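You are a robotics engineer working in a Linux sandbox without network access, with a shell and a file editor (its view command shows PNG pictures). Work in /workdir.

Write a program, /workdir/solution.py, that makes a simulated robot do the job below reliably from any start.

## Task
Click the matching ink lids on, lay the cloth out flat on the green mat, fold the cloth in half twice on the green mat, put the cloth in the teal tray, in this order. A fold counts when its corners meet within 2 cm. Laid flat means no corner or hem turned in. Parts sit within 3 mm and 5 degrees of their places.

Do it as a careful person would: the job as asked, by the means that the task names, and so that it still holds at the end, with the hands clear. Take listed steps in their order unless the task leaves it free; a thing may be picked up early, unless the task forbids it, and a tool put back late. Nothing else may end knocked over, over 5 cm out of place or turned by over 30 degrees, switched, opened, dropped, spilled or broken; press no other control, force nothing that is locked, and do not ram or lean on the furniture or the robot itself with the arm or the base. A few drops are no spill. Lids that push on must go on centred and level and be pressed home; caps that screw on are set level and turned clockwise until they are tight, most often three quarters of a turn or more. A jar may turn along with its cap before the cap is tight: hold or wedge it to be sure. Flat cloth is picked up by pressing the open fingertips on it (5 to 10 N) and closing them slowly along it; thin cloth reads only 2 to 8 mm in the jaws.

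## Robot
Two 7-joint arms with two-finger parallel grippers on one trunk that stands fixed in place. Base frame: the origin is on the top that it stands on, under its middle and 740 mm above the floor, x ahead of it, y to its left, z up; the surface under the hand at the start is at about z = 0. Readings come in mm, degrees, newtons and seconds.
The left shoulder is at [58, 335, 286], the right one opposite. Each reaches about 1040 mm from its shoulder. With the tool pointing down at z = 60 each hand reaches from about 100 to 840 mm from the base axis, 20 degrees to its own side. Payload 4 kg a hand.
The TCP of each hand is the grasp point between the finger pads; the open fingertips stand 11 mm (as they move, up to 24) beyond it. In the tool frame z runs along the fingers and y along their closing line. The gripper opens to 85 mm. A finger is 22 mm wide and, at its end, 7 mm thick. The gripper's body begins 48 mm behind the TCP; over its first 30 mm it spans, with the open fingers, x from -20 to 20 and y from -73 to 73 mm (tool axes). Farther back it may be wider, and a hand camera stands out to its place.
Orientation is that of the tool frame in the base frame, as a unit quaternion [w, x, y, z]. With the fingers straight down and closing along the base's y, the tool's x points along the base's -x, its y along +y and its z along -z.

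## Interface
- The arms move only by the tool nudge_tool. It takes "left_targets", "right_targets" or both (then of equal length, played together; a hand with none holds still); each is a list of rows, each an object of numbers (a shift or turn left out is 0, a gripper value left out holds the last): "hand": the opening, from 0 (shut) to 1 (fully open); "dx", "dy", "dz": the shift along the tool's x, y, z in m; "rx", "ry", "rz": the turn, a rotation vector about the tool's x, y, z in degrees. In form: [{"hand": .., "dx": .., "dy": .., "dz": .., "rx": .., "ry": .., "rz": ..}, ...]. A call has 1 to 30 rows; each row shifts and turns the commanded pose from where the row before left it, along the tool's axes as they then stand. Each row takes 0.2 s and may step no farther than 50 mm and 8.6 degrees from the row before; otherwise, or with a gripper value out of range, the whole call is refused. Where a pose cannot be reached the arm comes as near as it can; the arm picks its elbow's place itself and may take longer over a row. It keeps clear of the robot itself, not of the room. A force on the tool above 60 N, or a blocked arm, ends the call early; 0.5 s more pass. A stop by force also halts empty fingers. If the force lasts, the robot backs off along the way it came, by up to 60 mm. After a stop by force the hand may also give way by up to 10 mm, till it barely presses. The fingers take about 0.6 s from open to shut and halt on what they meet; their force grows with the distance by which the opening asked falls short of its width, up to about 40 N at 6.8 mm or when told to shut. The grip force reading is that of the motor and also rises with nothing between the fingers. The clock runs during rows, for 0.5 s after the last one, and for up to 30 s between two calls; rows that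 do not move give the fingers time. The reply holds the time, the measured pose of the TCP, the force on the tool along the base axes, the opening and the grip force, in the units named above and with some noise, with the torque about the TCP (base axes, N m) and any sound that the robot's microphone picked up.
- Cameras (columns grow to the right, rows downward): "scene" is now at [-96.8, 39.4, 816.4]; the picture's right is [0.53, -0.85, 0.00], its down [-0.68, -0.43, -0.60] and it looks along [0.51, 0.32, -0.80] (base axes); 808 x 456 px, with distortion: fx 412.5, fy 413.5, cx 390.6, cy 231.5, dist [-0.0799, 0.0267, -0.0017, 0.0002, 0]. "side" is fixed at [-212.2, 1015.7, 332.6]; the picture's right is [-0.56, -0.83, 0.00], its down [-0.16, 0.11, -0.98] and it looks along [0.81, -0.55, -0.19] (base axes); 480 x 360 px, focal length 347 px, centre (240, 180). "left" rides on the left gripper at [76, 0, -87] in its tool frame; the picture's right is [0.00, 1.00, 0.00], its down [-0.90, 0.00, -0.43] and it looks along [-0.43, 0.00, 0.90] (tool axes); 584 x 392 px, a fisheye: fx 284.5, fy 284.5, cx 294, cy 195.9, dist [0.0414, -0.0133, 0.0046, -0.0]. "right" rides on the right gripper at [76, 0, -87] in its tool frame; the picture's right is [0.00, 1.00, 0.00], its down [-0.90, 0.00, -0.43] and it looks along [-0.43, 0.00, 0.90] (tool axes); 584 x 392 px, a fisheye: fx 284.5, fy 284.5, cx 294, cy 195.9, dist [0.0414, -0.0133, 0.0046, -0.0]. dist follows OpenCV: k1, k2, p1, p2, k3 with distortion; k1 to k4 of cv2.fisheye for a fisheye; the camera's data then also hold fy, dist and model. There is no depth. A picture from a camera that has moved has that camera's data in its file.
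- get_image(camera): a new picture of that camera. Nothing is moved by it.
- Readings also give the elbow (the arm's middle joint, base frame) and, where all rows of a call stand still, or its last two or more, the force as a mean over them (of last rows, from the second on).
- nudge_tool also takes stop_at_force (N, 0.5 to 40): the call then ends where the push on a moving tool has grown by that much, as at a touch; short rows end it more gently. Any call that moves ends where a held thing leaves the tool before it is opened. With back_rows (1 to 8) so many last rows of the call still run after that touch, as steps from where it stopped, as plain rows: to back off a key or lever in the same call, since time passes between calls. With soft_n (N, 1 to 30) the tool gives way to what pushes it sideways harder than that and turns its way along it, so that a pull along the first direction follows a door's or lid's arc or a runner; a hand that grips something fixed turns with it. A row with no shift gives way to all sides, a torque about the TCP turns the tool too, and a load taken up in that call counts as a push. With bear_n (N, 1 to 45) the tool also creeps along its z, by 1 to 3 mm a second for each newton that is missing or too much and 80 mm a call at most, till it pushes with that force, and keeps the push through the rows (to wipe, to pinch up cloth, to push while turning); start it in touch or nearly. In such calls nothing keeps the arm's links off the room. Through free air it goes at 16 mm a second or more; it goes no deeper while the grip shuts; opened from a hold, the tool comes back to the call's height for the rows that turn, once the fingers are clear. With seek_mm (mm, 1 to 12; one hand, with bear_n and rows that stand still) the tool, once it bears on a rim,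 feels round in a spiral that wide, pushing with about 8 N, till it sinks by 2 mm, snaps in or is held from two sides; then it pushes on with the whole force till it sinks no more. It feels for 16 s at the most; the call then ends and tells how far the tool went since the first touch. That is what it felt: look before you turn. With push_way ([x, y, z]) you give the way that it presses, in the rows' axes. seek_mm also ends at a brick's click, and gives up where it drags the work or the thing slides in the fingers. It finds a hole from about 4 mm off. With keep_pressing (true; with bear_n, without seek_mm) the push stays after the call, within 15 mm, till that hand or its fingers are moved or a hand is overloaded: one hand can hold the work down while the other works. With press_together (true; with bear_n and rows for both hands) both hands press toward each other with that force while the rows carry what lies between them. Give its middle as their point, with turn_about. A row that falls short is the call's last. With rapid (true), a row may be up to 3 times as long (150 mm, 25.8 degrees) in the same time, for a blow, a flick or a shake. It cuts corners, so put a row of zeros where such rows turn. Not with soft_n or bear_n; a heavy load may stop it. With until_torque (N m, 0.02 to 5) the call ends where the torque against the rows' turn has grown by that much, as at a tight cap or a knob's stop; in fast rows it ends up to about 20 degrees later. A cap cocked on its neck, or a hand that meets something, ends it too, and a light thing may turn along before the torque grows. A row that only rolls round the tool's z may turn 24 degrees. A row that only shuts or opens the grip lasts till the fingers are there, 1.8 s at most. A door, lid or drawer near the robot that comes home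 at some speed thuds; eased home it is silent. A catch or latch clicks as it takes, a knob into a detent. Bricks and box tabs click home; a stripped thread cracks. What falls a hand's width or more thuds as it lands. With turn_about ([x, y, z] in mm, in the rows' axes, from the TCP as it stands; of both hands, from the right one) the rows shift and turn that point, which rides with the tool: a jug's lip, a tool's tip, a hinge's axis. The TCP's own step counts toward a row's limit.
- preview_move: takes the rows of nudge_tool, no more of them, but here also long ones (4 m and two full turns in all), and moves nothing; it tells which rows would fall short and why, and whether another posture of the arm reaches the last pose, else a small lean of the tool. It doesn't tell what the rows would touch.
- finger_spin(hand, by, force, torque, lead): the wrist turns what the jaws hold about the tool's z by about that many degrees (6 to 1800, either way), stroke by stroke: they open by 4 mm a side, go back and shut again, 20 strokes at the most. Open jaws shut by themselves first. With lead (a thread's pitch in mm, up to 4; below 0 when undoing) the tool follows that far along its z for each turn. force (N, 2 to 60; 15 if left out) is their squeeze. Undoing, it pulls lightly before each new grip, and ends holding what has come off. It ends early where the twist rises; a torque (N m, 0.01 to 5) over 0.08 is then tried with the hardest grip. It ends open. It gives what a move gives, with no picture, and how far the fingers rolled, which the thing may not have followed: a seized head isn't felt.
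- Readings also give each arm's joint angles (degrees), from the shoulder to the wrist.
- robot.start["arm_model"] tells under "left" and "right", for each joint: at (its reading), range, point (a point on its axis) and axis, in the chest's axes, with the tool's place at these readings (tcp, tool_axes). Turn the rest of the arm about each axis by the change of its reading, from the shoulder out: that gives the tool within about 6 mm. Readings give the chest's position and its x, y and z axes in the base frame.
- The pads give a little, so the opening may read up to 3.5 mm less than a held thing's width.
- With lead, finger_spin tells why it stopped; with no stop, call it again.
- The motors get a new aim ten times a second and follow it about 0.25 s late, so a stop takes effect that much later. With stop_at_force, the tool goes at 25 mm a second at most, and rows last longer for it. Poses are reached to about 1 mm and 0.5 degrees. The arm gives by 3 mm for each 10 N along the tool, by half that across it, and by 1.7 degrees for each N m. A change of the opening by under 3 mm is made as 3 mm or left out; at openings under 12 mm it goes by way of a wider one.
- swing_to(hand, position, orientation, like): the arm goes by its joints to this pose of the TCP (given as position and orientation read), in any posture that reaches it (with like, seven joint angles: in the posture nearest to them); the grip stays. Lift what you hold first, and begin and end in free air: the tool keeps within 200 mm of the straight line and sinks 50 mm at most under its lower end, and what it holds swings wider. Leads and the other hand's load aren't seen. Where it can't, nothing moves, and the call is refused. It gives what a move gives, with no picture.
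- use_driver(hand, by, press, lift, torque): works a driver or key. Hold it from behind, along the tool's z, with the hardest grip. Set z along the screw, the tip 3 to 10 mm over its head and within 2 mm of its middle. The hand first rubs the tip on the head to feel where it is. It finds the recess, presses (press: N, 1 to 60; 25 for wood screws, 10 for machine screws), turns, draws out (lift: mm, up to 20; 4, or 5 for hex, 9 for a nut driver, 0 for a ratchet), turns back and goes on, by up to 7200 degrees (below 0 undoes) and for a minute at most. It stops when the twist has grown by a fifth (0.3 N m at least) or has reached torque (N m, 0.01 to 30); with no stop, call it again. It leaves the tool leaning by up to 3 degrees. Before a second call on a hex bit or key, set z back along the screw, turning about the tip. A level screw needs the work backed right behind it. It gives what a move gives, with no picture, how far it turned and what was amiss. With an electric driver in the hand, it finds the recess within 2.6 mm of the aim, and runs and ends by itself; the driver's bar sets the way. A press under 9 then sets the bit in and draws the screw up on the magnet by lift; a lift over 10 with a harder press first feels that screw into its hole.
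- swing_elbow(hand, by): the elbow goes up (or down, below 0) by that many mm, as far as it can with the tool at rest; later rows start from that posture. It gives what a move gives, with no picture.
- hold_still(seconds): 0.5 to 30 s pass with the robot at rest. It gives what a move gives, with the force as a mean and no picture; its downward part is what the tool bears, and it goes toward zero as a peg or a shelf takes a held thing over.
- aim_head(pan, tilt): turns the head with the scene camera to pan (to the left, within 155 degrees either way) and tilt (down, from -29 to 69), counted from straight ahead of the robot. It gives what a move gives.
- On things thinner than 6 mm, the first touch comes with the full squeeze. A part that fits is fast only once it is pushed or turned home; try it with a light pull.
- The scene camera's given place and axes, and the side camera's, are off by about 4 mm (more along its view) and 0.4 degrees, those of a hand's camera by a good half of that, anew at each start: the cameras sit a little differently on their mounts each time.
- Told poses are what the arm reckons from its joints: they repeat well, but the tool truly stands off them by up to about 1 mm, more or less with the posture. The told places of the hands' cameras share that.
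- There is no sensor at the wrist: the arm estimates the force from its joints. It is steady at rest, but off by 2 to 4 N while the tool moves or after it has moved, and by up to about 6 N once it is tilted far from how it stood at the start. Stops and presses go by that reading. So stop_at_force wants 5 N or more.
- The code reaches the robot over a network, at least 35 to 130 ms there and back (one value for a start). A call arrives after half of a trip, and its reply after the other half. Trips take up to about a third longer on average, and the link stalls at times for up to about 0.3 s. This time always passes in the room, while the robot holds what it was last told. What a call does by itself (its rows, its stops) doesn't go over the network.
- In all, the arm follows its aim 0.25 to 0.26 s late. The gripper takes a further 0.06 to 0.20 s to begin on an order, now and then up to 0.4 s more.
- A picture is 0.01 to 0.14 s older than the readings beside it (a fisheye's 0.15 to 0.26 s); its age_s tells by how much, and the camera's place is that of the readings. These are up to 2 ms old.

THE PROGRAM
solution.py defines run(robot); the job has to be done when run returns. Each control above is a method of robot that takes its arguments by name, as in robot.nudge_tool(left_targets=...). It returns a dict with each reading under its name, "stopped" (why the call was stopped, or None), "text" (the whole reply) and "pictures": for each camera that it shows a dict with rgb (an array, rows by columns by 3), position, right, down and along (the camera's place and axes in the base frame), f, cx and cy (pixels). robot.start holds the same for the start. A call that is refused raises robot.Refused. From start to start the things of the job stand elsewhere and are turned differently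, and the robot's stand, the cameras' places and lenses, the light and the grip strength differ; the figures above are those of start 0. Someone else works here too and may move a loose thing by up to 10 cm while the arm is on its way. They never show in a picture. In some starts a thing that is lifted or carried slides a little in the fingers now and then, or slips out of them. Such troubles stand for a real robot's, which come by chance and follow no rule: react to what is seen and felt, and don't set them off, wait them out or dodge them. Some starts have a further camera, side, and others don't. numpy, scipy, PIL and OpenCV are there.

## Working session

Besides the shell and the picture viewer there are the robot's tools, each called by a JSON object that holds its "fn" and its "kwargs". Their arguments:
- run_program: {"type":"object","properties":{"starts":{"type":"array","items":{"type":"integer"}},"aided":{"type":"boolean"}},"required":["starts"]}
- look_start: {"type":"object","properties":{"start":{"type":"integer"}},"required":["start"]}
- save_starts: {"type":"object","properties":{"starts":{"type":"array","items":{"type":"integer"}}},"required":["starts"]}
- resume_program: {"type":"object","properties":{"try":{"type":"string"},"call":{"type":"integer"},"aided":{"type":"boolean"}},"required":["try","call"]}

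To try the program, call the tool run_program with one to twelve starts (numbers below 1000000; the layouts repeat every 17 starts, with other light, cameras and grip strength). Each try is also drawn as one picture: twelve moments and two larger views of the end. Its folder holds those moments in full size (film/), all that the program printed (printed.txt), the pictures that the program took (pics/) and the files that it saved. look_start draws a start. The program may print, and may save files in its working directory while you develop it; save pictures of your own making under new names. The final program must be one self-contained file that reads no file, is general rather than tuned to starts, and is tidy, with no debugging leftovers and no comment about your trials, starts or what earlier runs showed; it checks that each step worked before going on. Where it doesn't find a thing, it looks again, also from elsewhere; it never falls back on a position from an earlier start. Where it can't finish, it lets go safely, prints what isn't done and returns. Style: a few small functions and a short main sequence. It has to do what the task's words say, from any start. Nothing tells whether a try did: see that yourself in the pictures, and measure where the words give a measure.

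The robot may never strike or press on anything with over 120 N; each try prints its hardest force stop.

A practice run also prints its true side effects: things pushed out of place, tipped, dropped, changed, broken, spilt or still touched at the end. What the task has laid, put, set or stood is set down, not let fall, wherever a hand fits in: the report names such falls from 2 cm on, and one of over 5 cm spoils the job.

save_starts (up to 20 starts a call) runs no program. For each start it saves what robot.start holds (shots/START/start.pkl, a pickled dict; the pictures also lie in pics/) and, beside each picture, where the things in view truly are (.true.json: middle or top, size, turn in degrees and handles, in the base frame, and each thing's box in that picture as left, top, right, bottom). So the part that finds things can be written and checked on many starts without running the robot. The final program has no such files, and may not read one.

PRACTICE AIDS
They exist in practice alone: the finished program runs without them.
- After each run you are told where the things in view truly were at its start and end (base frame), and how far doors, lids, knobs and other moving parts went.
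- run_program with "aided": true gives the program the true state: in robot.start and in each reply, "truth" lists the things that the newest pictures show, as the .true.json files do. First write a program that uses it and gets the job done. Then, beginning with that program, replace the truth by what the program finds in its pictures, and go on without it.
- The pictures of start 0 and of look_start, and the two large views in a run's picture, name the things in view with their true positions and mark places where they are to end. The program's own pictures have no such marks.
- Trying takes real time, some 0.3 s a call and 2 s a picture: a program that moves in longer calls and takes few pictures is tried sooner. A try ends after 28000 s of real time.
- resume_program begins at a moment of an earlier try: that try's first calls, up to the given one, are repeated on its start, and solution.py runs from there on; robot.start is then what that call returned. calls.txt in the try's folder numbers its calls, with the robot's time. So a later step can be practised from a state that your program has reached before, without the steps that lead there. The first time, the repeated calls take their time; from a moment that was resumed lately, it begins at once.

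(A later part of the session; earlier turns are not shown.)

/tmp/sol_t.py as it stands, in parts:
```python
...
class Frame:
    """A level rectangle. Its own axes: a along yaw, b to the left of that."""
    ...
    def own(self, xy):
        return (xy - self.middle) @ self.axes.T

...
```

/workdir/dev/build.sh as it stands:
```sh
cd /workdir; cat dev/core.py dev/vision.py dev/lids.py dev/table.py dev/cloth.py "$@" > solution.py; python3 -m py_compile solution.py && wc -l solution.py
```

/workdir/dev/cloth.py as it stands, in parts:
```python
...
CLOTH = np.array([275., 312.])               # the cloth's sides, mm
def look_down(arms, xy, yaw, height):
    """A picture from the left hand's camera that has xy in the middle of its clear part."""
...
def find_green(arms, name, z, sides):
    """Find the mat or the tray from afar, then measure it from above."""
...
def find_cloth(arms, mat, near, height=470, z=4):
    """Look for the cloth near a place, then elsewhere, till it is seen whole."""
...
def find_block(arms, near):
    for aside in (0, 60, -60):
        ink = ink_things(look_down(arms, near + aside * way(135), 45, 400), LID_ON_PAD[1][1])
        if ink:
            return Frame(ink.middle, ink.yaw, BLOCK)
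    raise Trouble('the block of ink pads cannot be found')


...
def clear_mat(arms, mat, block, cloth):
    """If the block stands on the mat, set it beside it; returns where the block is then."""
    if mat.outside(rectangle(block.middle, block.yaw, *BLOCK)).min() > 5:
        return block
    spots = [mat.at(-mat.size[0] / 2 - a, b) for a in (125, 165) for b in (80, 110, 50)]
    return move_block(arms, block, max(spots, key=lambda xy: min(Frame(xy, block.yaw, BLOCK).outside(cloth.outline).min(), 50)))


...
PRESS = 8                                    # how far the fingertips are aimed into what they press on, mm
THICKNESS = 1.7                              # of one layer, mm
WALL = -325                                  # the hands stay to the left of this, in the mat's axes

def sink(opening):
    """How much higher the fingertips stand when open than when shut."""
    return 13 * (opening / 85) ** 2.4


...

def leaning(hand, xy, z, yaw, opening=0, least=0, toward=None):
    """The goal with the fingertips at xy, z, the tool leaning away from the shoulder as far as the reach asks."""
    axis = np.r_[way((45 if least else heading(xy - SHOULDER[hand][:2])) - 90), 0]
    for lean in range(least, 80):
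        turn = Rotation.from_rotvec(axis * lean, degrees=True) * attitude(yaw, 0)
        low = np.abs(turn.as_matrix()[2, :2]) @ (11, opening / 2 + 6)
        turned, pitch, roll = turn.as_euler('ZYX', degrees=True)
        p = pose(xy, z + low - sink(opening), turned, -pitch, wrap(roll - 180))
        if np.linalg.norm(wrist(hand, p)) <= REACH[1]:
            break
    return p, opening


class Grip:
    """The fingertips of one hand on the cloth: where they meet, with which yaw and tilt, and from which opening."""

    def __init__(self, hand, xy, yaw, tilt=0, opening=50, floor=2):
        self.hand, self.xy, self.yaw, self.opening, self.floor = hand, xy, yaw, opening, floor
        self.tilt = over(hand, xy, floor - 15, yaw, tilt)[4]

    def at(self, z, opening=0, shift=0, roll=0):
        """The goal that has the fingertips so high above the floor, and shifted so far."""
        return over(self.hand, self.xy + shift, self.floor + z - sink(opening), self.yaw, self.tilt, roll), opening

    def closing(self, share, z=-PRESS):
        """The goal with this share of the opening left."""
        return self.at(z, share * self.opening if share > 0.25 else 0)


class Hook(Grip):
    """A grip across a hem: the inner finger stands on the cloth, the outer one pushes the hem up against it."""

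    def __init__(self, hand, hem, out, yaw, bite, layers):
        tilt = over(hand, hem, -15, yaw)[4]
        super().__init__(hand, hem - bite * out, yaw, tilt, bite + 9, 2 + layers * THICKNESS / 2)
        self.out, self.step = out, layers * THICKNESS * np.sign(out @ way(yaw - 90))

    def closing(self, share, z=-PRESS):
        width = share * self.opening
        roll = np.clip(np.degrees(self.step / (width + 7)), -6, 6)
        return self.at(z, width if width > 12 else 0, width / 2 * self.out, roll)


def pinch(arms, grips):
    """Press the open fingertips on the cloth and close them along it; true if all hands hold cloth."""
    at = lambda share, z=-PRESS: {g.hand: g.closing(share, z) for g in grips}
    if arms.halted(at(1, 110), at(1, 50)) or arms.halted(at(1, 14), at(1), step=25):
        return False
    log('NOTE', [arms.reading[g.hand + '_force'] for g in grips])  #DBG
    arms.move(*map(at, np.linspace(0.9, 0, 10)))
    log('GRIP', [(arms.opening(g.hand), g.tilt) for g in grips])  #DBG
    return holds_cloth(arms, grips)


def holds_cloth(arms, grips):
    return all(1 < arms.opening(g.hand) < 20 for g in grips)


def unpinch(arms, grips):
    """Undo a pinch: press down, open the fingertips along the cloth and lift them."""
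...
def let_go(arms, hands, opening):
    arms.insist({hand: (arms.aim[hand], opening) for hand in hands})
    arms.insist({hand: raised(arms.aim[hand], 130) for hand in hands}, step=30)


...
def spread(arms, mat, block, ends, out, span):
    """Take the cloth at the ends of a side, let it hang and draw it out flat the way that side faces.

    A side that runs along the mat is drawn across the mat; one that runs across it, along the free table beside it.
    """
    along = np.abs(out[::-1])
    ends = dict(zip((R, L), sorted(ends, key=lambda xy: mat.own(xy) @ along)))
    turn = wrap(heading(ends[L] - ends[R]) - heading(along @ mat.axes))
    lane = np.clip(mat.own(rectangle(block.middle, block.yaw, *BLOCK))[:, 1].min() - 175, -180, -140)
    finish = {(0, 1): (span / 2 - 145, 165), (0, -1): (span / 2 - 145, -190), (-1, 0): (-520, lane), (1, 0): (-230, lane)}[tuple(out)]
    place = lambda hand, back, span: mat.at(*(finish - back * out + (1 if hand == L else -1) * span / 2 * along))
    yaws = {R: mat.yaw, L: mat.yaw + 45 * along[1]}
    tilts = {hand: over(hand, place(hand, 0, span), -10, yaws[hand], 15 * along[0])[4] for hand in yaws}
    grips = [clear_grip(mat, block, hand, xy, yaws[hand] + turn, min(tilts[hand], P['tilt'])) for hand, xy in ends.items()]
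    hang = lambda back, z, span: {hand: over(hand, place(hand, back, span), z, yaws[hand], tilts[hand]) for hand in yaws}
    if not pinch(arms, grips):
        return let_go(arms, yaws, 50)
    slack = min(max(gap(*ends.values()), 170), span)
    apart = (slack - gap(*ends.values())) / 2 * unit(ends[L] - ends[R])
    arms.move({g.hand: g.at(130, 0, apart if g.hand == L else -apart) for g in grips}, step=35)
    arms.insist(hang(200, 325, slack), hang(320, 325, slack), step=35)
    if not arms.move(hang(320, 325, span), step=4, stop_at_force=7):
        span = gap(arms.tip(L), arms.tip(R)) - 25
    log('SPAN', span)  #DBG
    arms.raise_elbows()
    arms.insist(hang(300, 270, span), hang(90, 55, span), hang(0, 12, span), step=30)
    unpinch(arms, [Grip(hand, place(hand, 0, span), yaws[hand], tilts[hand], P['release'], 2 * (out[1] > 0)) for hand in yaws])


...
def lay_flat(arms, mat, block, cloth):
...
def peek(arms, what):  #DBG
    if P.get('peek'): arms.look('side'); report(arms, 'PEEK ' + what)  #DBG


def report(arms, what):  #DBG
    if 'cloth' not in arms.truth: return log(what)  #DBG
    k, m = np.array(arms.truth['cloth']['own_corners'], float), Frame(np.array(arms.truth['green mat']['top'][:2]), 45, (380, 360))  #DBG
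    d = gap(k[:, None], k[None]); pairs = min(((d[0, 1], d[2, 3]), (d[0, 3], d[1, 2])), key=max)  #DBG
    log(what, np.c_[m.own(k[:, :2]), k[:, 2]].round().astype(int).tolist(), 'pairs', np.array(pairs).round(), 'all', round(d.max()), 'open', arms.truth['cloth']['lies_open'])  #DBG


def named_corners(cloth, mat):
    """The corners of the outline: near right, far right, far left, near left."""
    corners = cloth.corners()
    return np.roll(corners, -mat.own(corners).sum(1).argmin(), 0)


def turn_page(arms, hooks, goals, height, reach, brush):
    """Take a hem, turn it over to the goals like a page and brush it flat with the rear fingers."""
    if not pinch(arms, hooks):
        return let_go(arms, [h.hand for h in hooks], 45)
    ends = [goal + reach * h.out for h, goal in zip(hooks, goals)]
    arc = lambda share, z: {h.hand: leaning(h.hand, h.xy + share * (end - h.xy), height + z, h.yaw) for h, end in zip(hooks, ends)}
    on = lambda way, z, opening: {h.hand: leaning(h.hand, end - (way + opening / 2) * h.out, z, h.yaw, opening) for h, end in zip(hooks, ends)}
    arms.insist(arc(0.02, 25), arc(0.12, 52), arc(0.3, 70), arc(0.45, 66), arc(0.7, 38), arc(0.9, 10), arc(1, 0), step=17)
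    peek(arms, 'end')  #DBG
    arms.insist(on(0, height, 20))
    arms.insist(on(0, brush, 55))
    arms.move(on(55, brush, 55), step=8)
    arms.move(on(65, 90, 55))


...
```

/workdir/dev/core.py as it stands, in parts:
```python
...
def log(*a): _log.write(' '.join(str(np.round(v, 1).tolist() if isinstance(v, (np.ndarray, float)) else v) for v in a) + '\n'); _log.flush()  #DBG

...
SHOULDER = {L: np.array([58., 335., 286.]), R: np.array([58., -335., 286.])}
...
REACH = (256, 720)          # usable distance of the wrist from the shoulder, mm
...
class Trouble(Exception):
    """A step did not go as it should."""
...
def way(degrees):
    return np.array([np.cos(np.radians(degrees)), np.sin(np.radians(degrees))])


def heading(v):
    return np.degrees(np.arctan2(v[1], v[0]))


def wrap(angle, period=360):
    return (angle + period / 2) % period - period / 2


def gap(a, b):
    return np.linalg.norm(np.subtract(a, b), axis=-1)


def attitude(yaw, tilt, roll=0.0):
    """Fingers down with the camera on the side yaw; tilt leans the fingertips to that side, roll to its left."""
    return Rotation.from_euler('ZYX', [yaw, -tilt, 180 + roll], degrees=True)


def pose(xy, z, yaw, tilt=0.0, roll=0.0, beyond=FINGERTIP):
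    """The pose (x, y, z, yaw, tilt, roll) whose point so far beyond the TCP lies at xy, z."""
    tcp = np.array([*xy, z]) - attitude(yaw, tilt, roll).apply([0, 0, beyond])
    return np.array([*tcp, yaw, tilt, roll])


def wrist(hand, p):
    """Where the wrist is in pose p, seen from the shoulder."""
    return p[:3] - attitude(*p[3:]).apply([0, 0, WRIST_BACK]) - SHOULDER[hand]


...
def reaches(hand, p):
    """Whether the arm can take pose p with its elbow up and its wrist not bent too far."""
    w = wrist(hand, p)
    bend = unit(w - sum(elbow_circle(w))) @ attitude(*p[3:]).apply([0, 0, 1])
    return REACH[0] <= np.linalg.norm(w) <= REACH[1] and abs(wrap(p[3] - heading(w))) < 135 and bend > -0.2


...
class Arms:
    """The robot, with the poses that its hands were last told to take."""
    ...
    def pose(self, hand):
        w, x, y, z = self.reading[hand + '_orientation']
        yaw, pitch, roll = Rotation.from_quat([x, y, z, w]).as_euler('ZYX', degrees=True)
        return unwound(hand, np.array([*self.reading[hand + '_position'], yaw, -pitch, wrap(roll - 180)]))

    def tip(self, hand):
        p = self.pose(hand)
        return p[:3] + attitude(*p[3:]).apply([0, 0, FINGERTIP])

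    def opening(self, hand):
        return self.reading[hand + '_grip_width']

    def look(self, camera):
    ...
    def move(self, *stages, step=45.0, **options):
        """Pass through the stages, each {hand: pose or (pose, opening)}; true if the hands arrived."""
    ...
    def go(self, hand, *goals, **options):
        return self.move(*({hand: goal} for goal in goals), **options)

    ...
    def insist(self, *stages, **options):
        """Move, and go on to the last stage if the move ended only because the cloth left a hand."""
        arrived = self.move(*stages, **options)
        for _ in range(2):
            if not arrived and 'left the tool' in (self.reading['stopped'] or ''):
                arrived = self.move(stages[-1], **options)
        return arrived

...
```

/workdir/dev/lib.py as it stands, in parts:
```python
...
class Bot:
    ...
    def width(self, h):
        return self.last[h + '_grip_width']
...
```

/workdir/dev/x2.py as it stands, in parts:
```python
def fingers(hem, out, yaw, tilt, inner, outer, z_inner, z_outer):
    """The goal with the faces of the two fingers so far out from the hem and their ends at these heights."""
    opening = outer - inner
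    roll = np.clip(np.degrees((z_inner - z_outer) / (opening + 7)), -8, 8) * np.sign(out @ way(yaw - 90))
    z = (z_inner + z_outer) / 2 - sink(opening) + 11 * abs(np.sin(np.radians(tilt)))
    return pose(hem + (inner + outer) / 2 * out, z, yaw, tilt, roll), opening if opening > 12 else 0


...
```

View /tmp/a.png

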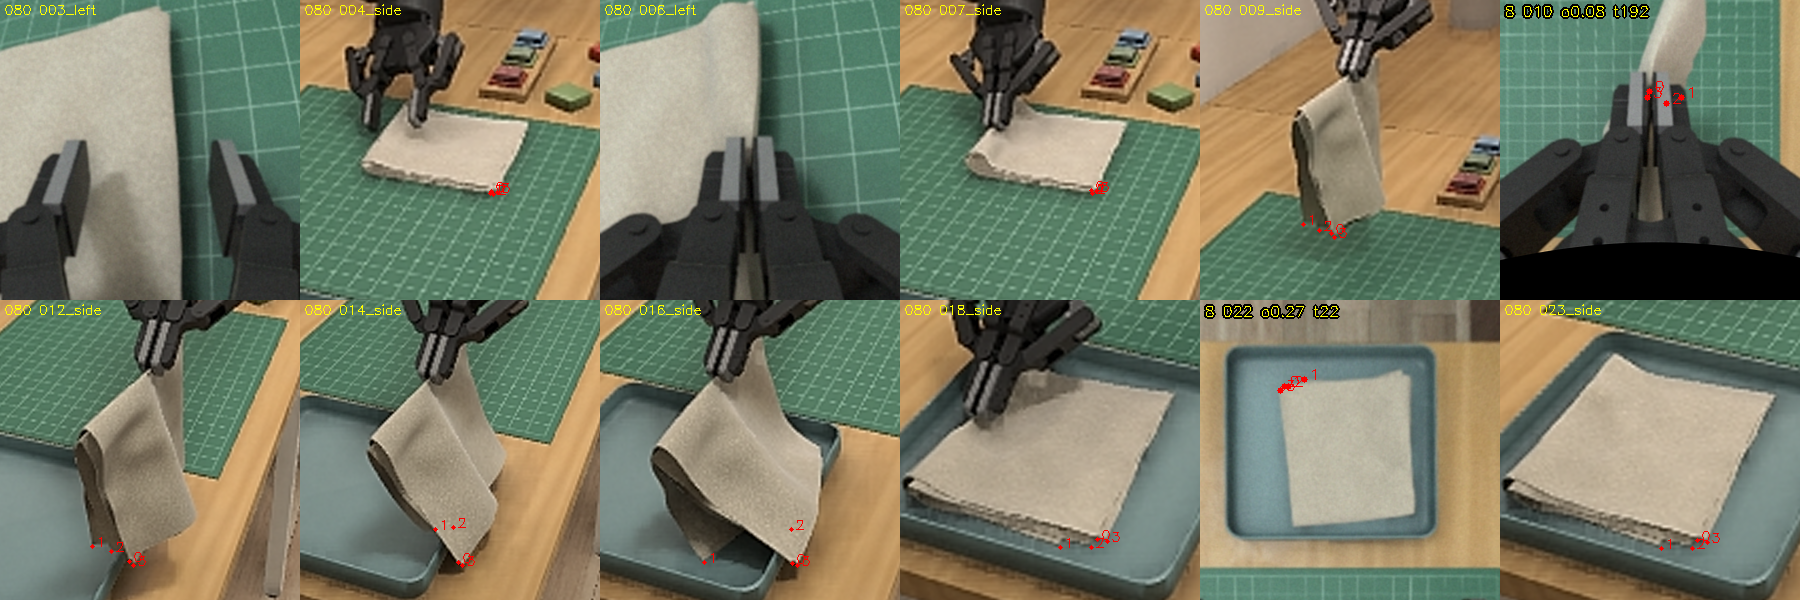

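```bash
cd /workdir; ls runs | tail -3; cat runs/080_start8/calls.txt | tail -26 | cut -c1-120; cut -c1-200 runs/080_start8/log.txt
```

```text
078_start8
079_start8
080_start8
94 203.8 s nudge_tool
95 203.9 s get_image
96 204.1 s get_image
97 204.1 s get_image
98 207.1 s nudge_tool
99 207.2 s get_image
100 207.2 s get_image
101 209.5 s nudge_tool
102 209.5 s get_image
103 209.6 s get_image
104 212.3 s nudge_tool
105 212.4 s get_image
106 212.4 s get_image
107 217.8 s nudge_tool
108 217.8 s get_image
109 220.7 s nudge_tool
110 220.8 s get_image
111 222.1 s nudge_tool
112 222.2 s get_image
113 225.8 s nudge_tool
114 225.8 s get_image
115 226.8 s nudge_tool
116 229.5 s nudge_tool
117 231.2 s nudge_tool
118 231.2 s get_image
119 231.3 s get_image
[1] picture scene [[599.0, 561.0, 9.0], [597.0, 556.0, 3.0], [597.0, 561.0, 5.0], [594.0, 563.0, 7.0]] 0.3 17.0
NOTE [326.0, 20.5] {'name': 'cloth tray', 'top': [893.0, 745.0, 4.0], 'size': [204.0, 224.0], 'yaw': -135.0}
[2] t=207.1 l n=12 p=[629.0, 401.1, 30.9, 26.9, 49.7, 23.6] F=[-0.2, 1.0, 1.2] w=44.9 gf=0.1 
[3] picture left [[599.0, 561.0, 9.0], [597.0, 556.0, 3.0], [597.0, 561.0, 5.0], [594.0, 563.0, 7.0]] 0.3 17.0
[4] picture side [[599.0, 561.0, 9.0], [597.0, 556.0, 3.0], [597.0, 561.0, 5.0], [594.0, 563.0, 7.0]] 0.3 17.0
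PEEK open [[-12, 98, 9], [-17, 96, 3], [-13, 100, 5], [-14, 103, 7]] pairs [6.0, 5.0] all 9 open 0.3
[5] t=209.5 l n=5 p=[629.7, 402.4, 31.7, 26.9, 49.9, 23.8] F=[-0.2, 1.0, 4.3] w=2.7 gf=45.2 
[6] picture left [[600.0, 559.0, 9.0], [597.0, 555.0, 3.0], [599.0, 559.0, 5.0], [595.0, 560.0, 7.0]] 0.3 27.0
GRIP 2.7
[7] picture side [[600.0, 559.0, 9.0], [597.0, 555.0, 3.0], [599.0, 559.0, 5.0], [595.0, 560.0, 7.0]] 0.3 27.0
PEEK held [[-13, 96, 9], [-18, 95, 3], [-13, 97, 5], [-16, 100, 7]] pairs [5.0, 5.0] all 8 open 0.3
[8] t=212.3 l n=11 p=[626.4, 404.4, 203.3, 45.3, 52.0, 0.1] F=[-0.1, 1.5, -1.0] w=2.3 gf=44.7 
[9] picture side [[675.0, 452.0, 46.0], [694.0, 424.0, 47.0], [680.0, 431.0, 41.0], [671.0, 450.0, 39.0]] 0.1 192.0
PEEK up [[-35, -33, 46], [-42, -66, 47], [-47, -51, 41], [-40, -31, 39]] pairs [8.0, 17.0] all 36 open 0.1
[10] picture left [[673.0, 453.0, 45.0], [691.0, 426.0, 46.0], [678.0, 433.0, 40.0], [668.0, 451.0, 39.0]] 0.1 192.0
[11] t=217.8 l n=20 p=[785.7, 826.0, 210.7, 44.7, 52.1, 0.1] F=[0.2, 0.2, -0.2] w=2.3 gf=44.8 
[12] picture side [[833.0, 875.0, 52.0], [853.0, 848.0, 53.0], [839.0, 854.0, 47.0], [829.0, 874.0, 45.0]] 0.1 198.0
PEEK over [[375, 155, 52], [371, 122, 53], [365, 136, 47], [372, 157, 45]] pairs [8.0, 16.0] all 36 open 0.1
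[13] t=220.7 l n=8 p=[820.8, 791.3, 163.3, 44.5, 52.2, 0.2] F=[0.2, 2.6, -0.7] w=2.3 gf=44.4 
[14] picture side [[844.0, 883.0, 18.0], [846.0, 838.0, 17.0], [834.0, 851.0, 26.0], [839.0, 881.0, 11.0]] 0.1 152.0
PEEK comb [[389, 153, 18], [359, 120, 17], [359, 137, 26], [384, 155, 11]] pairs [9.0, 20.0] all 45 open 0.1
[15] t=222.1 l n=4 p=[849.5, 762.0, 142.6, 44.5, 52.2, 0.2] F=[0.1, 1.0, -0.2] w=2.3 gf=45.6 
[16] picture side [[847.0, 879.0, 22.0], [902.0, 834.0, 5.0], [835.0, 851.0, 27.0], [842.0, 878.0, 17.0]] 0.2 131.0
PEEK touch [[388, 148, 22], [395, 77, 5], [360, 136, 27], [384, 151, 17]] pairs [7.0, 73.0] all 75 open 0.2
[17] t=225.8 l n=15 p=[931.8, 680.6, 37.8, 47.0, 52.0, -2.7] F=[0.3, 0.3, 0.5] w=2.3 gf=44.7 
[18] picture side [[902.0, 830.0, 10.0], [924.0, 822.0, 5.0], [906.0, 830.0, 5.0], [896.0, 831.0, 7.0]] 0.3 32.0
PEEK down [[392, 74, 10], [402, 53, 5], [395, 71, 5], [389, 79, 7]] pairs [7.0, 20.0] all 29 open 0.3
[19] t=226.8 l n=1 p=[931.6, 680.5, 37.4, 47.0, 52.0, -2.7] F=[1.1, -0.4, 1.4] w=23.8 gf=0.0 
[20] t=229.5 l n=10 p=[935.2, 676.5, 145.8, 49.7, 51.9, -6.1] F=[0.8, -0.8, -0.2] w=23.8 gf=0.1 
[21] t=231.2 l n=5 p=[780.7, 632.1, 289.8, 45.0, 28.3, 0.0] F=[0.1, 1.6, 1.3] w=85.0 gf=0.1 r n=5 p=[330.1, -200.5, 244.2, 20.0, 0.2, -0.2] F=[0.6, -1.8, 0.7] w=85.0 gf=0.0 
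[22] picture left [[902.0, 830.0, 10.0], [924.0, 822.0, 5.0], [906.0, 830.0, 5.0], [896.0, 831.0, 7.0]] 0.3 22.0
STAGE TRAY [[392, 74, 10], [402, 53, 5], [395, 71, 5], [389, 79, 7]] pairs [7.0, 20.0] all 29 open 0.3
[23] picture side [[902.0, 830.0, 10.0], [924.0, 822.0, 5.0], [906.0, 830.0, 5.0], [896.0, 831.0, 7.0]] 0.3 22.0
```

```bash
cd /workdir; cat > dev/held.py <<'EOF'


def held(xy, z, bar, splay, lean, opening=0):
    """Fingertips at xy, their lowest corner at z; the tool tilted along the bar, then leant about it."""
    turn = Rotation.from_rotvec(np.r_[way(bar), 0] * -lean, degrees=True) * attitude(bar, splay)
    low = np.abs(turn.as_matrix()[2, :2]) @ (11, opening / 2 + 6)
    turned, pitch, roll = turn.as_euler('ZYX', degrees=True)
    return pose(xy, z + low - sink(opening), turned, -pitch, wrap(roll - 180)), opening
EOF
cat > dev/w1.py <<'EOF'

P = dict(peek=True)
def to_tray(arms, mat, tray, xy, yaw):
    at = lambda z, opening: {L: held(xy, z, yaw, 0, -15, opening)}
    arms.move(at(110, 44), at(40, 44), at(5, 44), step=25)
    arms.insist(at(5, 36), at(5, 28), at(6, 20), at(7, 0), at(7, 0)); log('GRIP', arms.opening(L)); peek(arms, 'held')
    pivot = xy - 110 * way(yaw - 90)
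    def on(xy, z, bar, opening=0, lean=-15):
        options = (held(xy, z, bar, 0, n, opening) for n in range(lean, 70))
        return {L: next(o for o in options if np.linalg.norm(wrist(L, o[0])) <= REACH[1])}
    arms.insist(*(on(pivot + (110 + t / 3) * way(yaw - 90 + t), 22, yaw + t) for t in range(0, 91, 15)), step=20); peek(arms, 'turned')
    bar = tray.yaw + 90
    arms.insist(on(tray.at(-190, 10), 25, bar), on(tray.at(-125, 0), 48, bar), step=20); peek(arms, 'rim')
    arms.insist(on(tray.at(-40, 0), 48, bar), step=15); peek(arms, 'half')
    arms.insist(on(tray.at(20, 0), 35, bar), step=15); peek(arms, 'most')
    arms.insist(on(tray.at(62, 0), 16, bar), step=15); peek(arms, 'down')
    arms.insist(on(tray.at(62, 0), 16, bar, 20)); peek(arms, 'open')
    arms.insist(on(tray.at(75, 0), 35, bar, 20), on(tray.at(70, 0), 100, bar, 20), step=12)
    look_down(arms, tray.middle, mat.yaw, 400)
    report(arms, 'STAGE TRAY'); arms.look('side')

def run(robot):
    arms = Arms(robot); arms.look('scene')
    mat = Frame(np.array(arms.truth['green mat']['top'][:2]), 45, (380, 360))
    tray = Frame(np.array(arms.truth['cloth tray']['top'][:2]), 45, (204, 224))
    to_tray(arms, mat, tray, mat.at(-84.6, -31.5), 45.4)
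EOF
bash dev/build.sh dev/held.py dev/w1.py
```

```text
1092 solution.py
```

{"fn": "resume_program", "kwargs": {"try": "075_start8", "call": 96, "aided": true}}

```text
start 8: the program ran to its end; ended at 229 s after 21 calls; force stops 0; side effects: none; picture: runs/081_start8/film.png
truly, at the start (base frame, mm): ink pad block middle [417.0, 302.0, 13.0], turned -133.0 degrees; red ink pad lid middle [298.0, 323.0, 8.0], turned 101.0 degrees; green ink pad lid middle [417.0, 412.0, 8.0], turned 107.0 degrees; blue ink pad lid middle [339.0, 392.0, 8.0], turned -154.0 degrees; cloth middle [592.0, 162.0, 18.0], its own corners [[632.0, 98.0, 1.0], [537.0, 74.0, 1.0], [471.0, 209.0, 1.0], [685.0, 295.0, 20.0]], 32% lying open; green mat top [677.0, 500.0, 2.0], turned -135.0 degrees; cloth tray top [893.0, 745.0, 4.0], turned -135.0 degrees
truly, at the end (base frame, mm): ink pad block middle [417.0, 302.0, 13.0], turned -133.0 degrees; red ink pad lid middle [298.0, 323.0, 8.0], turned 101.0 degrees; green ink pad lid middle [417.0, 412.0, 8.0], turned 107.0 degrees; blue ink pad lid middle [339.0, 392.0, 8.0], turned -154.0 degrees; cloth middle [915.0, 770.0, 8.0], its own corners [[814.0, 771.0, 11.0], [822.0, 775.0, 5.0], [817.0, 776.0, 7.0], [814.0, 770.0, 9.0]], 26% lying open; green mat top [677.0, 500.0, 2.0], turned -135.0 degrees; cloth tray top [893.0, 745.0, 4.0], turned -135.0 degrees; teal tray middle [893.0, 745.0, 13.0], turned -135.0 degrees
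```

```bash
cd /workdir; python3 dev/seq.py 300 081
```

```text
GRIP 3.1
PEEK held [[-13,93,9],[-18,93,3],[-14,95,5],[-16,98,7]] pairs [6.0,5.0] all 8 open 0.3
PEEK turned [[-72,130,9],[-62,127,3],[-69,130,5],[-76,128,7]] pairs [5.0,8.0] all 14 open 0.2
PEEK rim [[109,105,9],[110,100,3],[109,105,5],[103,103,7]] pairs [6.0,5.0] all 8 open 0.2
PEEK half [[191,96,20],[197,92,13],[197,98,14],[190,96,16]] pairs [4.0,6.0] all 10 open 0.2
PEEK most [[254,95,11],[262,93,5],[260,97,7],[252,95,9]] pairs [2.0,5.0] all 10 open 0.2
PEEK down [[291,93,11],[298,91,5],[296,95,7],[289,93,9]] pairs [2.0,5.0] all 10 open 0.2
PEEK open [[288,95,11],[297,92,5],[294,96,7],[288,94,9]] pairs [2.0,5.0] all 11 open 0.3
STAGE TRAY [[288,95,11],[297,92,5],[294,96,7],[288,94,9]] pairs [2.0,5.0] all 11 open 0.3
```

View /tmp/a.png

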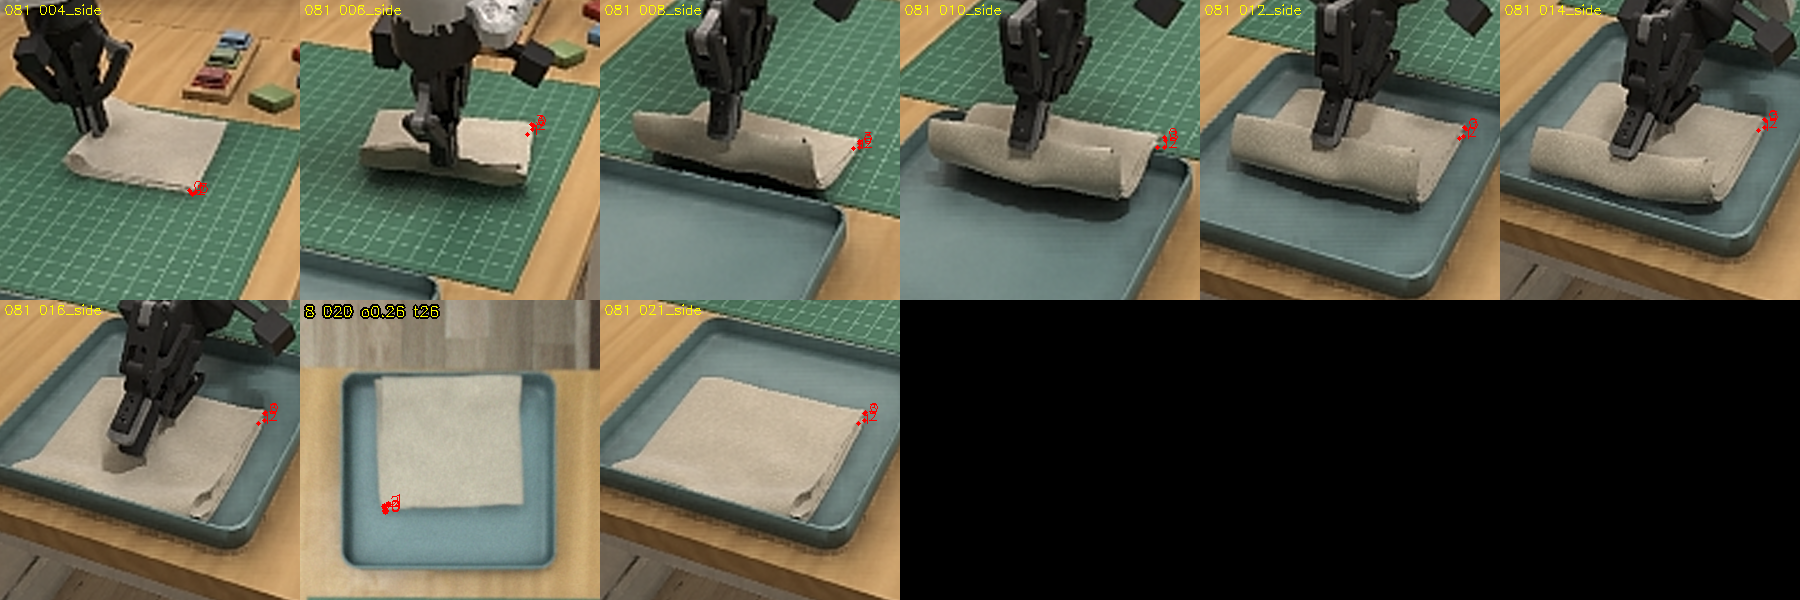

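```bash
cd /workdir; python3 - <<'EOF'
import re
s=open('dev/cloth.py').read()
i=s.index('def turn_page(')
s=s[:i]+'''def midline(cloth, mat):
    """The middles of the near and the far side, the yaw from one to the other and half the cloth's width."""
    c = named_corners(cloth, mat)
    near, far = (c[0] + c[3]) / 2, (c[1] + c[2]) / 2
    return near, far, heading(far - near), gap(c[0] + c[1], c[2] + c[3]) / 4


def fold_first(arms, mat, cloth):
    """Lift the cloth by its midline, so that its halves hang together, and lay it down with the crease nearest."""
    near, far, yaw, half = midline(cloth, mat)
    grips = [Grip(R, near + P['in1R'] * way(yaw), yaw), Grip(L, far - P['in1L'] * way(yaw), yaw)]
    span, drop, end = gap(grips[0].xy, grips[1].xy), half - 25, 37 - mat.size[0] / 2

    def at(a, z, turn=90, least=0, opening=0):
        bar = mat.yaw + turn
        return {hand: leaning(hand, mat.at(a, 0) + side * span / 2 * way(bar), z, bar, opening, least)
                for hand, side in ((R, -1), (L, 1))}

    if not pinch(arms, grips):
        return unpinch(arms, grips)
    arms.insist({g.hand: g.at(drop + 35) for g in grips}, step=30)
    arms.insist(at(-30, drop + 35, 30), at(-30, drop + 35, 60), at(end + drop + 22, drop + 25), step=30)
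    peek(arms, 'hang1')  #DBG
    arms.insist(at(end + drop + 15, drop + 8), at(end + drop - 25, drop - 10), at(end + 45, 50, least=30),
                at(end + 10, 16, least=45), at(end, 8, least=45), step=16)
    arms.insist(at(end, 8, least=45, opening=18))
    arms.insist(at(end - 22, 30, least=45, opening=18), at(end - 22, 120, least=30, opening=18), step=15)


def raise_tent(arms, near, far, yaw):
    """Pinch the middle of the crease and lift it, till both layers stand as an arch between the other hand's fingers."""
    crease = Grip(R, near + P['in2R'] * way(yaw), yaw, 31, 54, 4)
    hems = Grip(L, far - P['in2L'] * way(yaw), yaw, -14, 58, 0)
    arms.go(L, hems.closing(1, 110))
    if not pinch(arms, [crease]):
        return False
    arms.go(L, hems.closing(1, 40), hems.closing(1, 12), step=25)
    arms.insist(*({R: held(R, crease.xy + 10 * share * way(yaw), 48 * share, yaw, 31 + 25 * share)} for share in (0.5, 1)), step=12)
    if P.get('peek'): arms.look(L)  #DBG
    arms.insist(*({L: hems.closing(share, 12)} for share in (0.85, 0.7, 0.55, 0.4, 0.3, 0, 0)))
    log('GRIP', arms.opening(R), arms.opening(L))  #DBG
    for _ in range(3):
        if arms.opening(L) > 6:
            arms.insist({L: hems.at(12, 20)})
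            arms.insist({L: hems.at(12)})
            log('GRIP again', arms.opening(L))  #DBG
    if P.get('peek'): arms.look(L)  #DBG
    return holds_cloth(arms, [crease, hems])


def fold_second(arms, mat, strip):
    """Lift the strip by its midline, so that its halves hang together, and lay it down with the new crease on the right."""
    near, far, yaw, half = midline(strip, mat)
    depth, splay = {R: 25, L: 38}, {R: 34, L: 0}
    if not raise_tent(arms, near, far, yaw):
        return let_go(arms, (L, R), 50)
    apex = {hand: arms.tip(hand) - attitude(*arms.pose(hand)[3:]).apply([0, 0, depth[hand]]) for hand in depth}
    span = gap(apex[R], apex[L]) - depth[R] * np.sin(np.radians(splay[R]))
    log('NOTE span', span)  #DBG

    def at(hem, out, up, z=0, lean=-15, opening=0):
        places = {hand: mat.at(mat.own(near)[0] + 15 + span * (hand == L), hem - out * (half - depth[hand])) for hand in depth}
        return {hand: held(hand, xy, 2 + z + up * (half - depth[hand]), mat.yaw, splay[hand], lean, opening) for hand, xy in places.items()}

    here = mat.own((near + far) / 2)[1]
    arms.insist(at(here, 0, 1, -45, 0), step=12)
    arms.insist(at(here, 0, 1, 25, 0), at(150, 0, 1, 25, -10), step=25)
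    peek(arms, 'hang2')  #DBG
    arms.insist(at(150, 0, 1, 8, -10), at(120, 0.2, 0.9), at(100, 0.6, 0.58), at(90, 0.9, 0.2), at(90, 1, 0, 6), step=14)
    arms.insist(at(90, 1, 0, 6, opening=24))
    arms.insist(at(78, 1, 0, 50, opening=24), at(75, 1, 0, 120, opening=24), step=15)


def is_folded(cloth, times):
    """Whether the outline is the rectangle of the cloth folded so often."""
    corners = cloth.corners()
    sides = gap(corners, np.roll(corners, 1, 0))
    sizes = [size / (2, times) for size in (CLOTH, CLOTH[::-1])]
    off = min((sides - np.tile(np.roll(size, i), 2) for size in sizes for i in (0, 1)), key=lambda d: np.abs(d).max())
    bent = max(abs(cv2.pointPolygonTest(np.float32(corners), tuple(map(float, xy)), True)) for xy in cloth.outline[::3])
    log('VERDICT', times, sides, off, bent, gap(corners[0], corners[2]) - gap(corners[1], corners[3]), cloth.area / CLOTH.prod() * 100)  #DBG
    return np.abs(off).max() < 25 and bent < 20


# ---------------------------------------------------------------- into the tray

def slide_into_tray(arms, mat, tray, packet):
    """Take the packet by its crease and draw it, lying, over the rim like a sledge."""
    c = named_corners(packet, mat)
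    yaw = heading(c[1] - c[0])
    nose = (c[0] + c[1]) / 2 + 8 * way(yaw + 90)
    at = lambda xy, z, bar, opening=0: {L: held(L, xy, z, bar, 0, -15, opening)}
    arms.move(*(at(nose, z, yaw, 44) for z in (110, 40, 5)), step=25)
    if P.get('peek'): arms.look(L)  #DBG
    arms.insist(*(at(nose, z, yaw, opening) for z, opening in ((5, 36), (5, 28), (6, 20), (7, 0), (7, 0))))
    log('GRIP', arms.opening(L))  #DBG
    if P.get('peek'): arms.look(L)  #DBG
    if arms.opening(L) < 1:
        return let_go(arms, [L], 44)
    pivot, bar = nose + 110 * way(yaw + 90), tray.yaw + 90
    arms.insist(*(at(pivot + (110 + t / 3) * way(yaw - 90 + t), 22, yaw + t) for t in range(0, 91, 15)), step=20)
    arms.insist(at(tray.at(-190, 0), 25, bar), at(tray.at(-140, 0), 48, bar), step=20)
    peek(arms, 'rim')  #DBG
    arms.insist(at(tray.at(-40, 0), 48, bar), at(tray.at(15, 0), 35, bar), at(tray.at(38, 0), 16, bar), step=15)
    arms.insist(at(tray.at(38, 0), 16, bar, 20))
    arms.insist(at(tray.at(50, 0), 35, bar, 20), at(tray.at(45, 0), 100, bar, 20), step=12)
'''
# Hook is no longer used
a=s.index('class Hook(Grip)'); b=s.index('def pinch(')
s=s[:a]+s[b:]
s=s.replace('''class Grip:
''','''def held(hand, xy, z, bar, splay=0, lean=0, opening=0):
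    """The goal with the fingertips' lowest corner at xy, z: tilted along the bar, then leant about it as the reach asks."""
    for angle in sorted(range(-70, 70), key=lambda angle: abs(angle - lean)) + [lean]:
        turn = Rotation.from_rotvec(np.r_[way(bar), 0] * -angle, degrees=True) * attitude(bar, splay)
        p = turned_to(xy, z, turn, opening)
        if reaches(hand, p):
            break
    return p, opening


class Grip:
''')
a=s.index('def leaning('); b=s.index('def held(')
s=s[:a]+'''def turned_to(xy, z, turn, opening):
    """The pose of a tool so turned that has the lowest corner of its fingertips at xy, z."""
    low = np.abs(turn.as_matrix()[2, :2]) @ (11, opening / 2 + 6)
    yaw, pitch, roll = turn.as_euler('ZYX', degrees=True)
    return pose(xy, z + low - sink(opening), yaw, -pitch, wrap(roll - 180))


def leaning(hand, xy, z, yaw, opening=0, least=0):
    """The goal with the fingertips at xy, z, the tool leaning away from the shoulder as far as the reach asks."""
    axis = np.r_[way((45 if least else heading(xy - SHOULDER[hand][:2])) - 90), 0]
    for lean in range(least, 80):
        p = turned_to(xy, z, Rotation.from_rotvec(axis * lean, degrees=True) * attitude(yaw, 0), opening)
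        if np.linalg.norm(wrist(hand, p)) <= REACH[1]:
            break
    return p, opening


'''+s[b:]
s=s.replace("    arms.move(*map(at, np.linspace(0.9, 0, 10)))","    arms.insist(*map(at, np.linspace(0.9, 0, 10)))")
s=s.replace('''    arms.move({g.hand: g.at(130, 0, apart if g.hand == L else -apart) for g in grips}, step=35)
''','''    arms.move({g.hand: g.at(130, 0, apart if g.hand == L else -apart) for g in grips}, step=35)
    if not holds_cloth(arms, grips):
        log('NOTE lost at first lift')  #DBG
        arms.insist({g.hand: g.at(15) for g in grips}, step=25)
        return let_go(arms, yaws, 50)
''')
s=s.replace("THICKNESS = 1.7                              # of one layer, mm\n","")
open('dev/cloth.py','w').write(s)
EOF
cat > dev/m2.py <<'EOF'


P = {}
def run(robot):
    arms = Arms(robot)
    pick = lambda *v: v[arms.rng.integers(len(v))]
    P.update(passes=6, rounds=6, inset=18, opening=46, slack=17, tilt=25, release=60, peek=True, in1R=20, in1L=14, in2R=15, in2L=28)
    P['show'] = ()
    log('PARAM', P)
    try:
        tray = find_green(arms, 'tray', 26, (170, 270))
        mat = find_green(arms, 'mat', 2, (300, 460))
        block = find_block(arms, mat.at(-260, 70))
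        cloth = find_cloth(arms, mat, mat.at(-300, -130), 430, 8)
        block = clear_mat(arms, mat, block, cloth)
        cloth = lay_flat(arms, mat, block, cloth)
        report(arms, 'STAGE FLAT')
        fold_first(arms, mat, cloth)
        strip = find_cloth(arms, mat, mat.at(-90, 0), 400, 6)
        report(arms, 'STAGE STRIP')
        arms.look('side')
        if not is_folded(strip, 1): raise Trouble('strip')
        fold_second(arms, mat, strip)
        packet = find_cloth(arms, mat, mat.at(-90, 30), 330, 8)
        report(arms, 'STAGE PACKET')
        arms.look('side')
        if not is_folded(packet, 2): raise Trouble('packet')
        slide_into_tray(arms, mat, tray, packet)
        look_down(arms, tray.middle, mat.yaw, 400)
        report(arms, 'STAGE TRAY')
    except Trouble as t:
        log('FAILED', t)
EOF
bash dev/build.sh dev/m2.py; cat dev/fake.py; cat dev/story.py; cat dev/ttable.py | head -30; cat dev/grid.py
```

```text
1147 solution.py
# kinematic dry run: python3 dev/fake.py  (pictures come from a saved run; only catches Python errors and reach problems)
import sys,os,glob,pickle,numpy as np
from scipy.spatial.transform import Rotation as Rot
os.makedirs('/tmp/fake',exist_ok=True); os.chdir('/tmp/fake')
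exec(open('/workdir/solution.py').read())
class Fake:
    class Refused(Exception): pass
    def __init__(s,start,pics):
        s.start=pickle.load(open(f'/workdir/shots/{start}/start.pkl','rb')); s.r=dict(s.start); s.pics=pics; s.r['stopped']=None; s.r['text']=''; s.worst=0
    def nudge_tool(s,**k):
        s.r=dict(s.r)
        for h in (L,R):
            rows=k.get(h+'_targets')
            if not rows: continue
            assert len(rows)<=30
            p=np.array(s.r[h+'_position'],float); w,x,y,z=s.r[h+'_orientation']; q=Rot.from_quat([x,y,z,w])
            for r in rows:
                d=np.array([r.get(a,0) for a in('dx','dy','dz')])*1000; rv=np.array([r.get(a,0) for a in('rx','ry','rz')])
                assert np.linalg.norm(d)<=50 and np.linalg.norm(rv)<=8.6,(d,rv)
                p=p+q.apply(d); q=q*Rot.from_rotvec(rv,degrees=True)
                if 'hand' in r: s.r[h+'_grip_width']=max(r['hand']*85,2.2)
            x,y,z,w=q.as_quat(); s.r[h+'_position']=p.round(2).tolist(); s.r[h+'_orientation']=[w,x,y,z]
            wv=p-q.apply([0,0,310])-SHOULDER[h]; s.r[h+'_elbow']=(SHOULDER[h]+sum(elbow_circle(wv))).tolist()
        s.r['time_s']=round(s.r['time_s']+0.2*len(rows or k.get('left_targets'))+0.5,1)
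        return s.r
    def get_image(s,camera):
        if camera!='left': return {'pictures':{camera:s.start['pictures'][camera]}}
        f=s.pics.pop(0) if len(s.pics)>1 else s.pics[0]
        return {'pictures':{camera:pickle.load(open(f,'rb'))[0]}}
d=sys.argv[1]; pics=[f'/workdir/runs/{d}/look{int(n):03d}_left.pkl' for n in sys.argv[2].split(',')]
t=time.process_time(); run(Fake(int(d.split('start')[1])%17,pics)); print(open('log.txt').read()); print('cpu',time.process_time()-t)
# python3 dev/story.py RUN : short account of each start
import sys,glob,re,ast,numpy as np
for d in sorted(glob.glob(f'runs/{sys.argv[1]}_*'),key=lambda d:int(d.split('start')[1])):
    if len(sys.argv)>2 and d.split('start')[1] not in sys.argv[2].split(','): continue
    out=[];last=None;n=0
    for l in open(d+'/log.txt'):
        m=re.match(r'\[(\d+)\]',l)
        if m: n=m.group(1)
        if l.startswith('PARAM'): P=ast.literal_eval(l[6:]); out.append(' '.join(f'{k}={v if not isinstance(v,list) else str(v[-1]).replace(" ","")}' for k,v in P.items() if k in P.get('show',P))+'\n   ')
        elif 'picture left' in l and '[[' in l:
            m=re.search(r'(\[\[.*\]\]) (\S+) (\S+)',l); last=np.array(eval(m.group(1)))
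        elif l.startswith('   cloth'): out.append(f"{n}:{l.split(']')[1].split()[0]}")
        elif l.startswith('PASS'): out.append('P'+{'[-1.0, 0.0]':'-a','[1.0, 0.0]':'+a','[0.0, 1.0]':'+b','[0.0, -1.0]':'-b'}[re.match(r'PASS (\[.*?\])',l).group(1).replace('-0.0','0.0')])
        elif l.startswith('GRIP'): out.append('g'+'/'.join(re.findall(r'(?:GRIP |\[\(|, \()([\d.]+)',l)))
        elif 'left the tool' in l: out.append('SLIP')
        elif 'leant' in l or 'blocked' in l or '60 N' in l and 'passed' in l: out.append('KNOCK@'+n)
        elif l.startswith('STAGE') or l.startswith('FAILED'):
            out.append(l.strip().replace('STAGE ','\n    ').replace(', ',',').replace('.0',''))
    print(d.split('_')[1],' '.join(out))
import os,glob,json,sys
os.chdir('/tmp')
exec(''.join(open('/workdir/dev/'+f).read() for f in ('core.py','vision.py','table.py')))
os.chdir('/workdir')
def show(view,mask):
    im=np.clip(view.rgb[:,:,::-1],0,255).astype(np.uint8).copy()
    if mask is not None: cv2.drawContours(im,cv2.findContours(mask.astype(np.uint8),0,1)[0],-1,(0,0,255),1)
    return cv2.resize(im[::-1],(390,390),interpolation=cv2.INTER_AREA)
ims=[]
for s in range(17):
    S=pickle.load(open(f'shots/{s}/start.pkl','rb'))
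    T={t['name']:t for t in json.load(open(glob.glob(f'shots/{s}/pics/*scene*.true.json')[0]))['things']}
    pics=[('start',S['pictures']['scene'])]
    fs=sorted(glob.glob(f'runs/012_start{s}/look*'))
    if fs: pics+=[(n,pickle.load(open(fs[k],'rb'))[0]) for n,k in (('left',-4),('scene',-3),('tray',-2))]
    out=[]
    for n,p in pics:
        r=[green_thing(p,(750,600),2,(300,460)),green_thing(p,(750,600),26,(170,270))]
        out.append(n+' '+' '.join('-' if f is None else f"{(f.middle-T[k]['top'][:2]).round().astype(int).tolist()}{wrap(f.yaw-T[k]['yaw'],90):+.1f}{f.size.round().astype(int).tolist()}" if k in T else '?' for f,k in zip(r,('green mat','cloth tray'))))
    print(s,' | '.join(out))
    if fs:
        mat=Frame(T['green mat']['top'][:2],45,(380,360))
        v=View(pickle.load(open(fs[-5],'rb'))[0],(540,200),220,8,1.5)
        m=cloth_mask(v,mat); im=show(v,m); c=Cloth(v,m)
        px=lambda p: (int((p[0]-v.origin[0])/440*390),int(390-(p[1]-v.origin[1])/440*390))
        for h in c.horns(): cv2.circle(im,px(c.within(h,22)),5,(255,0,0),-1)
        for h in c.corners(): cv2.circle(im,px(h),3,(0,255,0),-1)
        ims.append(im)
cv2.imwrite('/tmp/a.png',np.vstack([np.hstack(ims[i:i+4]) for i in range(0,12,4)]))
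# one row per start: python3 dev/grid.py 036 [cams] [size] [starts] [skip]
import sys,glob,pickle,os,re,numpy as np,cv2
sys.path.insert(0,'/workdir/dev')
from geo import project
from top import top
run=sys.argv[1]; cams=sys.argv[2].split(','); S=int(sys.argv[3])
dirs=[f'runs/{run}_start{s}' for s in sys.argv[4].split(',')] if len(sys.argv)>4 and sys.argv[4]!='-' else sorted(glob.glob(f'runs/{run}_*'),key=lambda d:int(d.split('start')[1]))
sl=slice(*[int(x) if x else None for x in sys.argv[5].split(':')]) if len(sys.argv)>5 else slice(None)
half=int(sys.argv[6]) if len(sys.argv)>6 else 220
def crop(f):
    cam,truth,_=pickle.load(open(f,'rb')); c=truth['cloth']
    if f.endswith('left.pkl'): return cv2.resize(top(f,half,2*half/S),(S,S))
    uv=project(cam,np.array(c['own_corners']+[c['centre']],float)); m=uv[-1]
    r=max(np.abs(uv-m).max()*1.25,60); s=S/(2*r)
    im=cv2.warpAffine(cam['rgb'][:,:,::-1],np.array([[s,0,S/2-s*m[0]],[0,s,S/2-s*m[1]]]),(S,S),flags=cv2.INTER_CUBIC)
    for i,q in enumerate(uv[:4]):
        pt=tuple(((q-m)*s+S/2).astype(int).tolist()); cv2.circle(im,pt,2,(0,0,255),-1); cv2.putText(im,str(i),(pt[0]+4,pt[1]),0,0.45,(0,0,255),1)
    lab=f.split('/')[-2][9:]+' '+os.path.basename(f)[4:-4]
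    cv2.putText(im,lab,(4,14),0,0.45,(0,0,0),3); cv2.putText(im,lab,(4,14),0,0.45,(0,255,255),1); return im
rows=[[crop(f) for f in [f for f in sorted(glob.glob(d+'/look*')) if f[:-4].split('_')[-1] in cams][sl]] for d in dirs]
rows=[r for r in rows if r]; n=max(map(len,rows)); per=max(1,(1700//S)//n)
rows=[r+[r[0]*0]*(n-len(r)) for r in rows]
while len(rows)%per: rows.append([rows[0][0]*0]*n)
cv2.imwrite('/tmp/a.png',np.vstack([np.hstack(sum(rows[i:i+per],[])) for i in range(0,len(rows),per)]))
```

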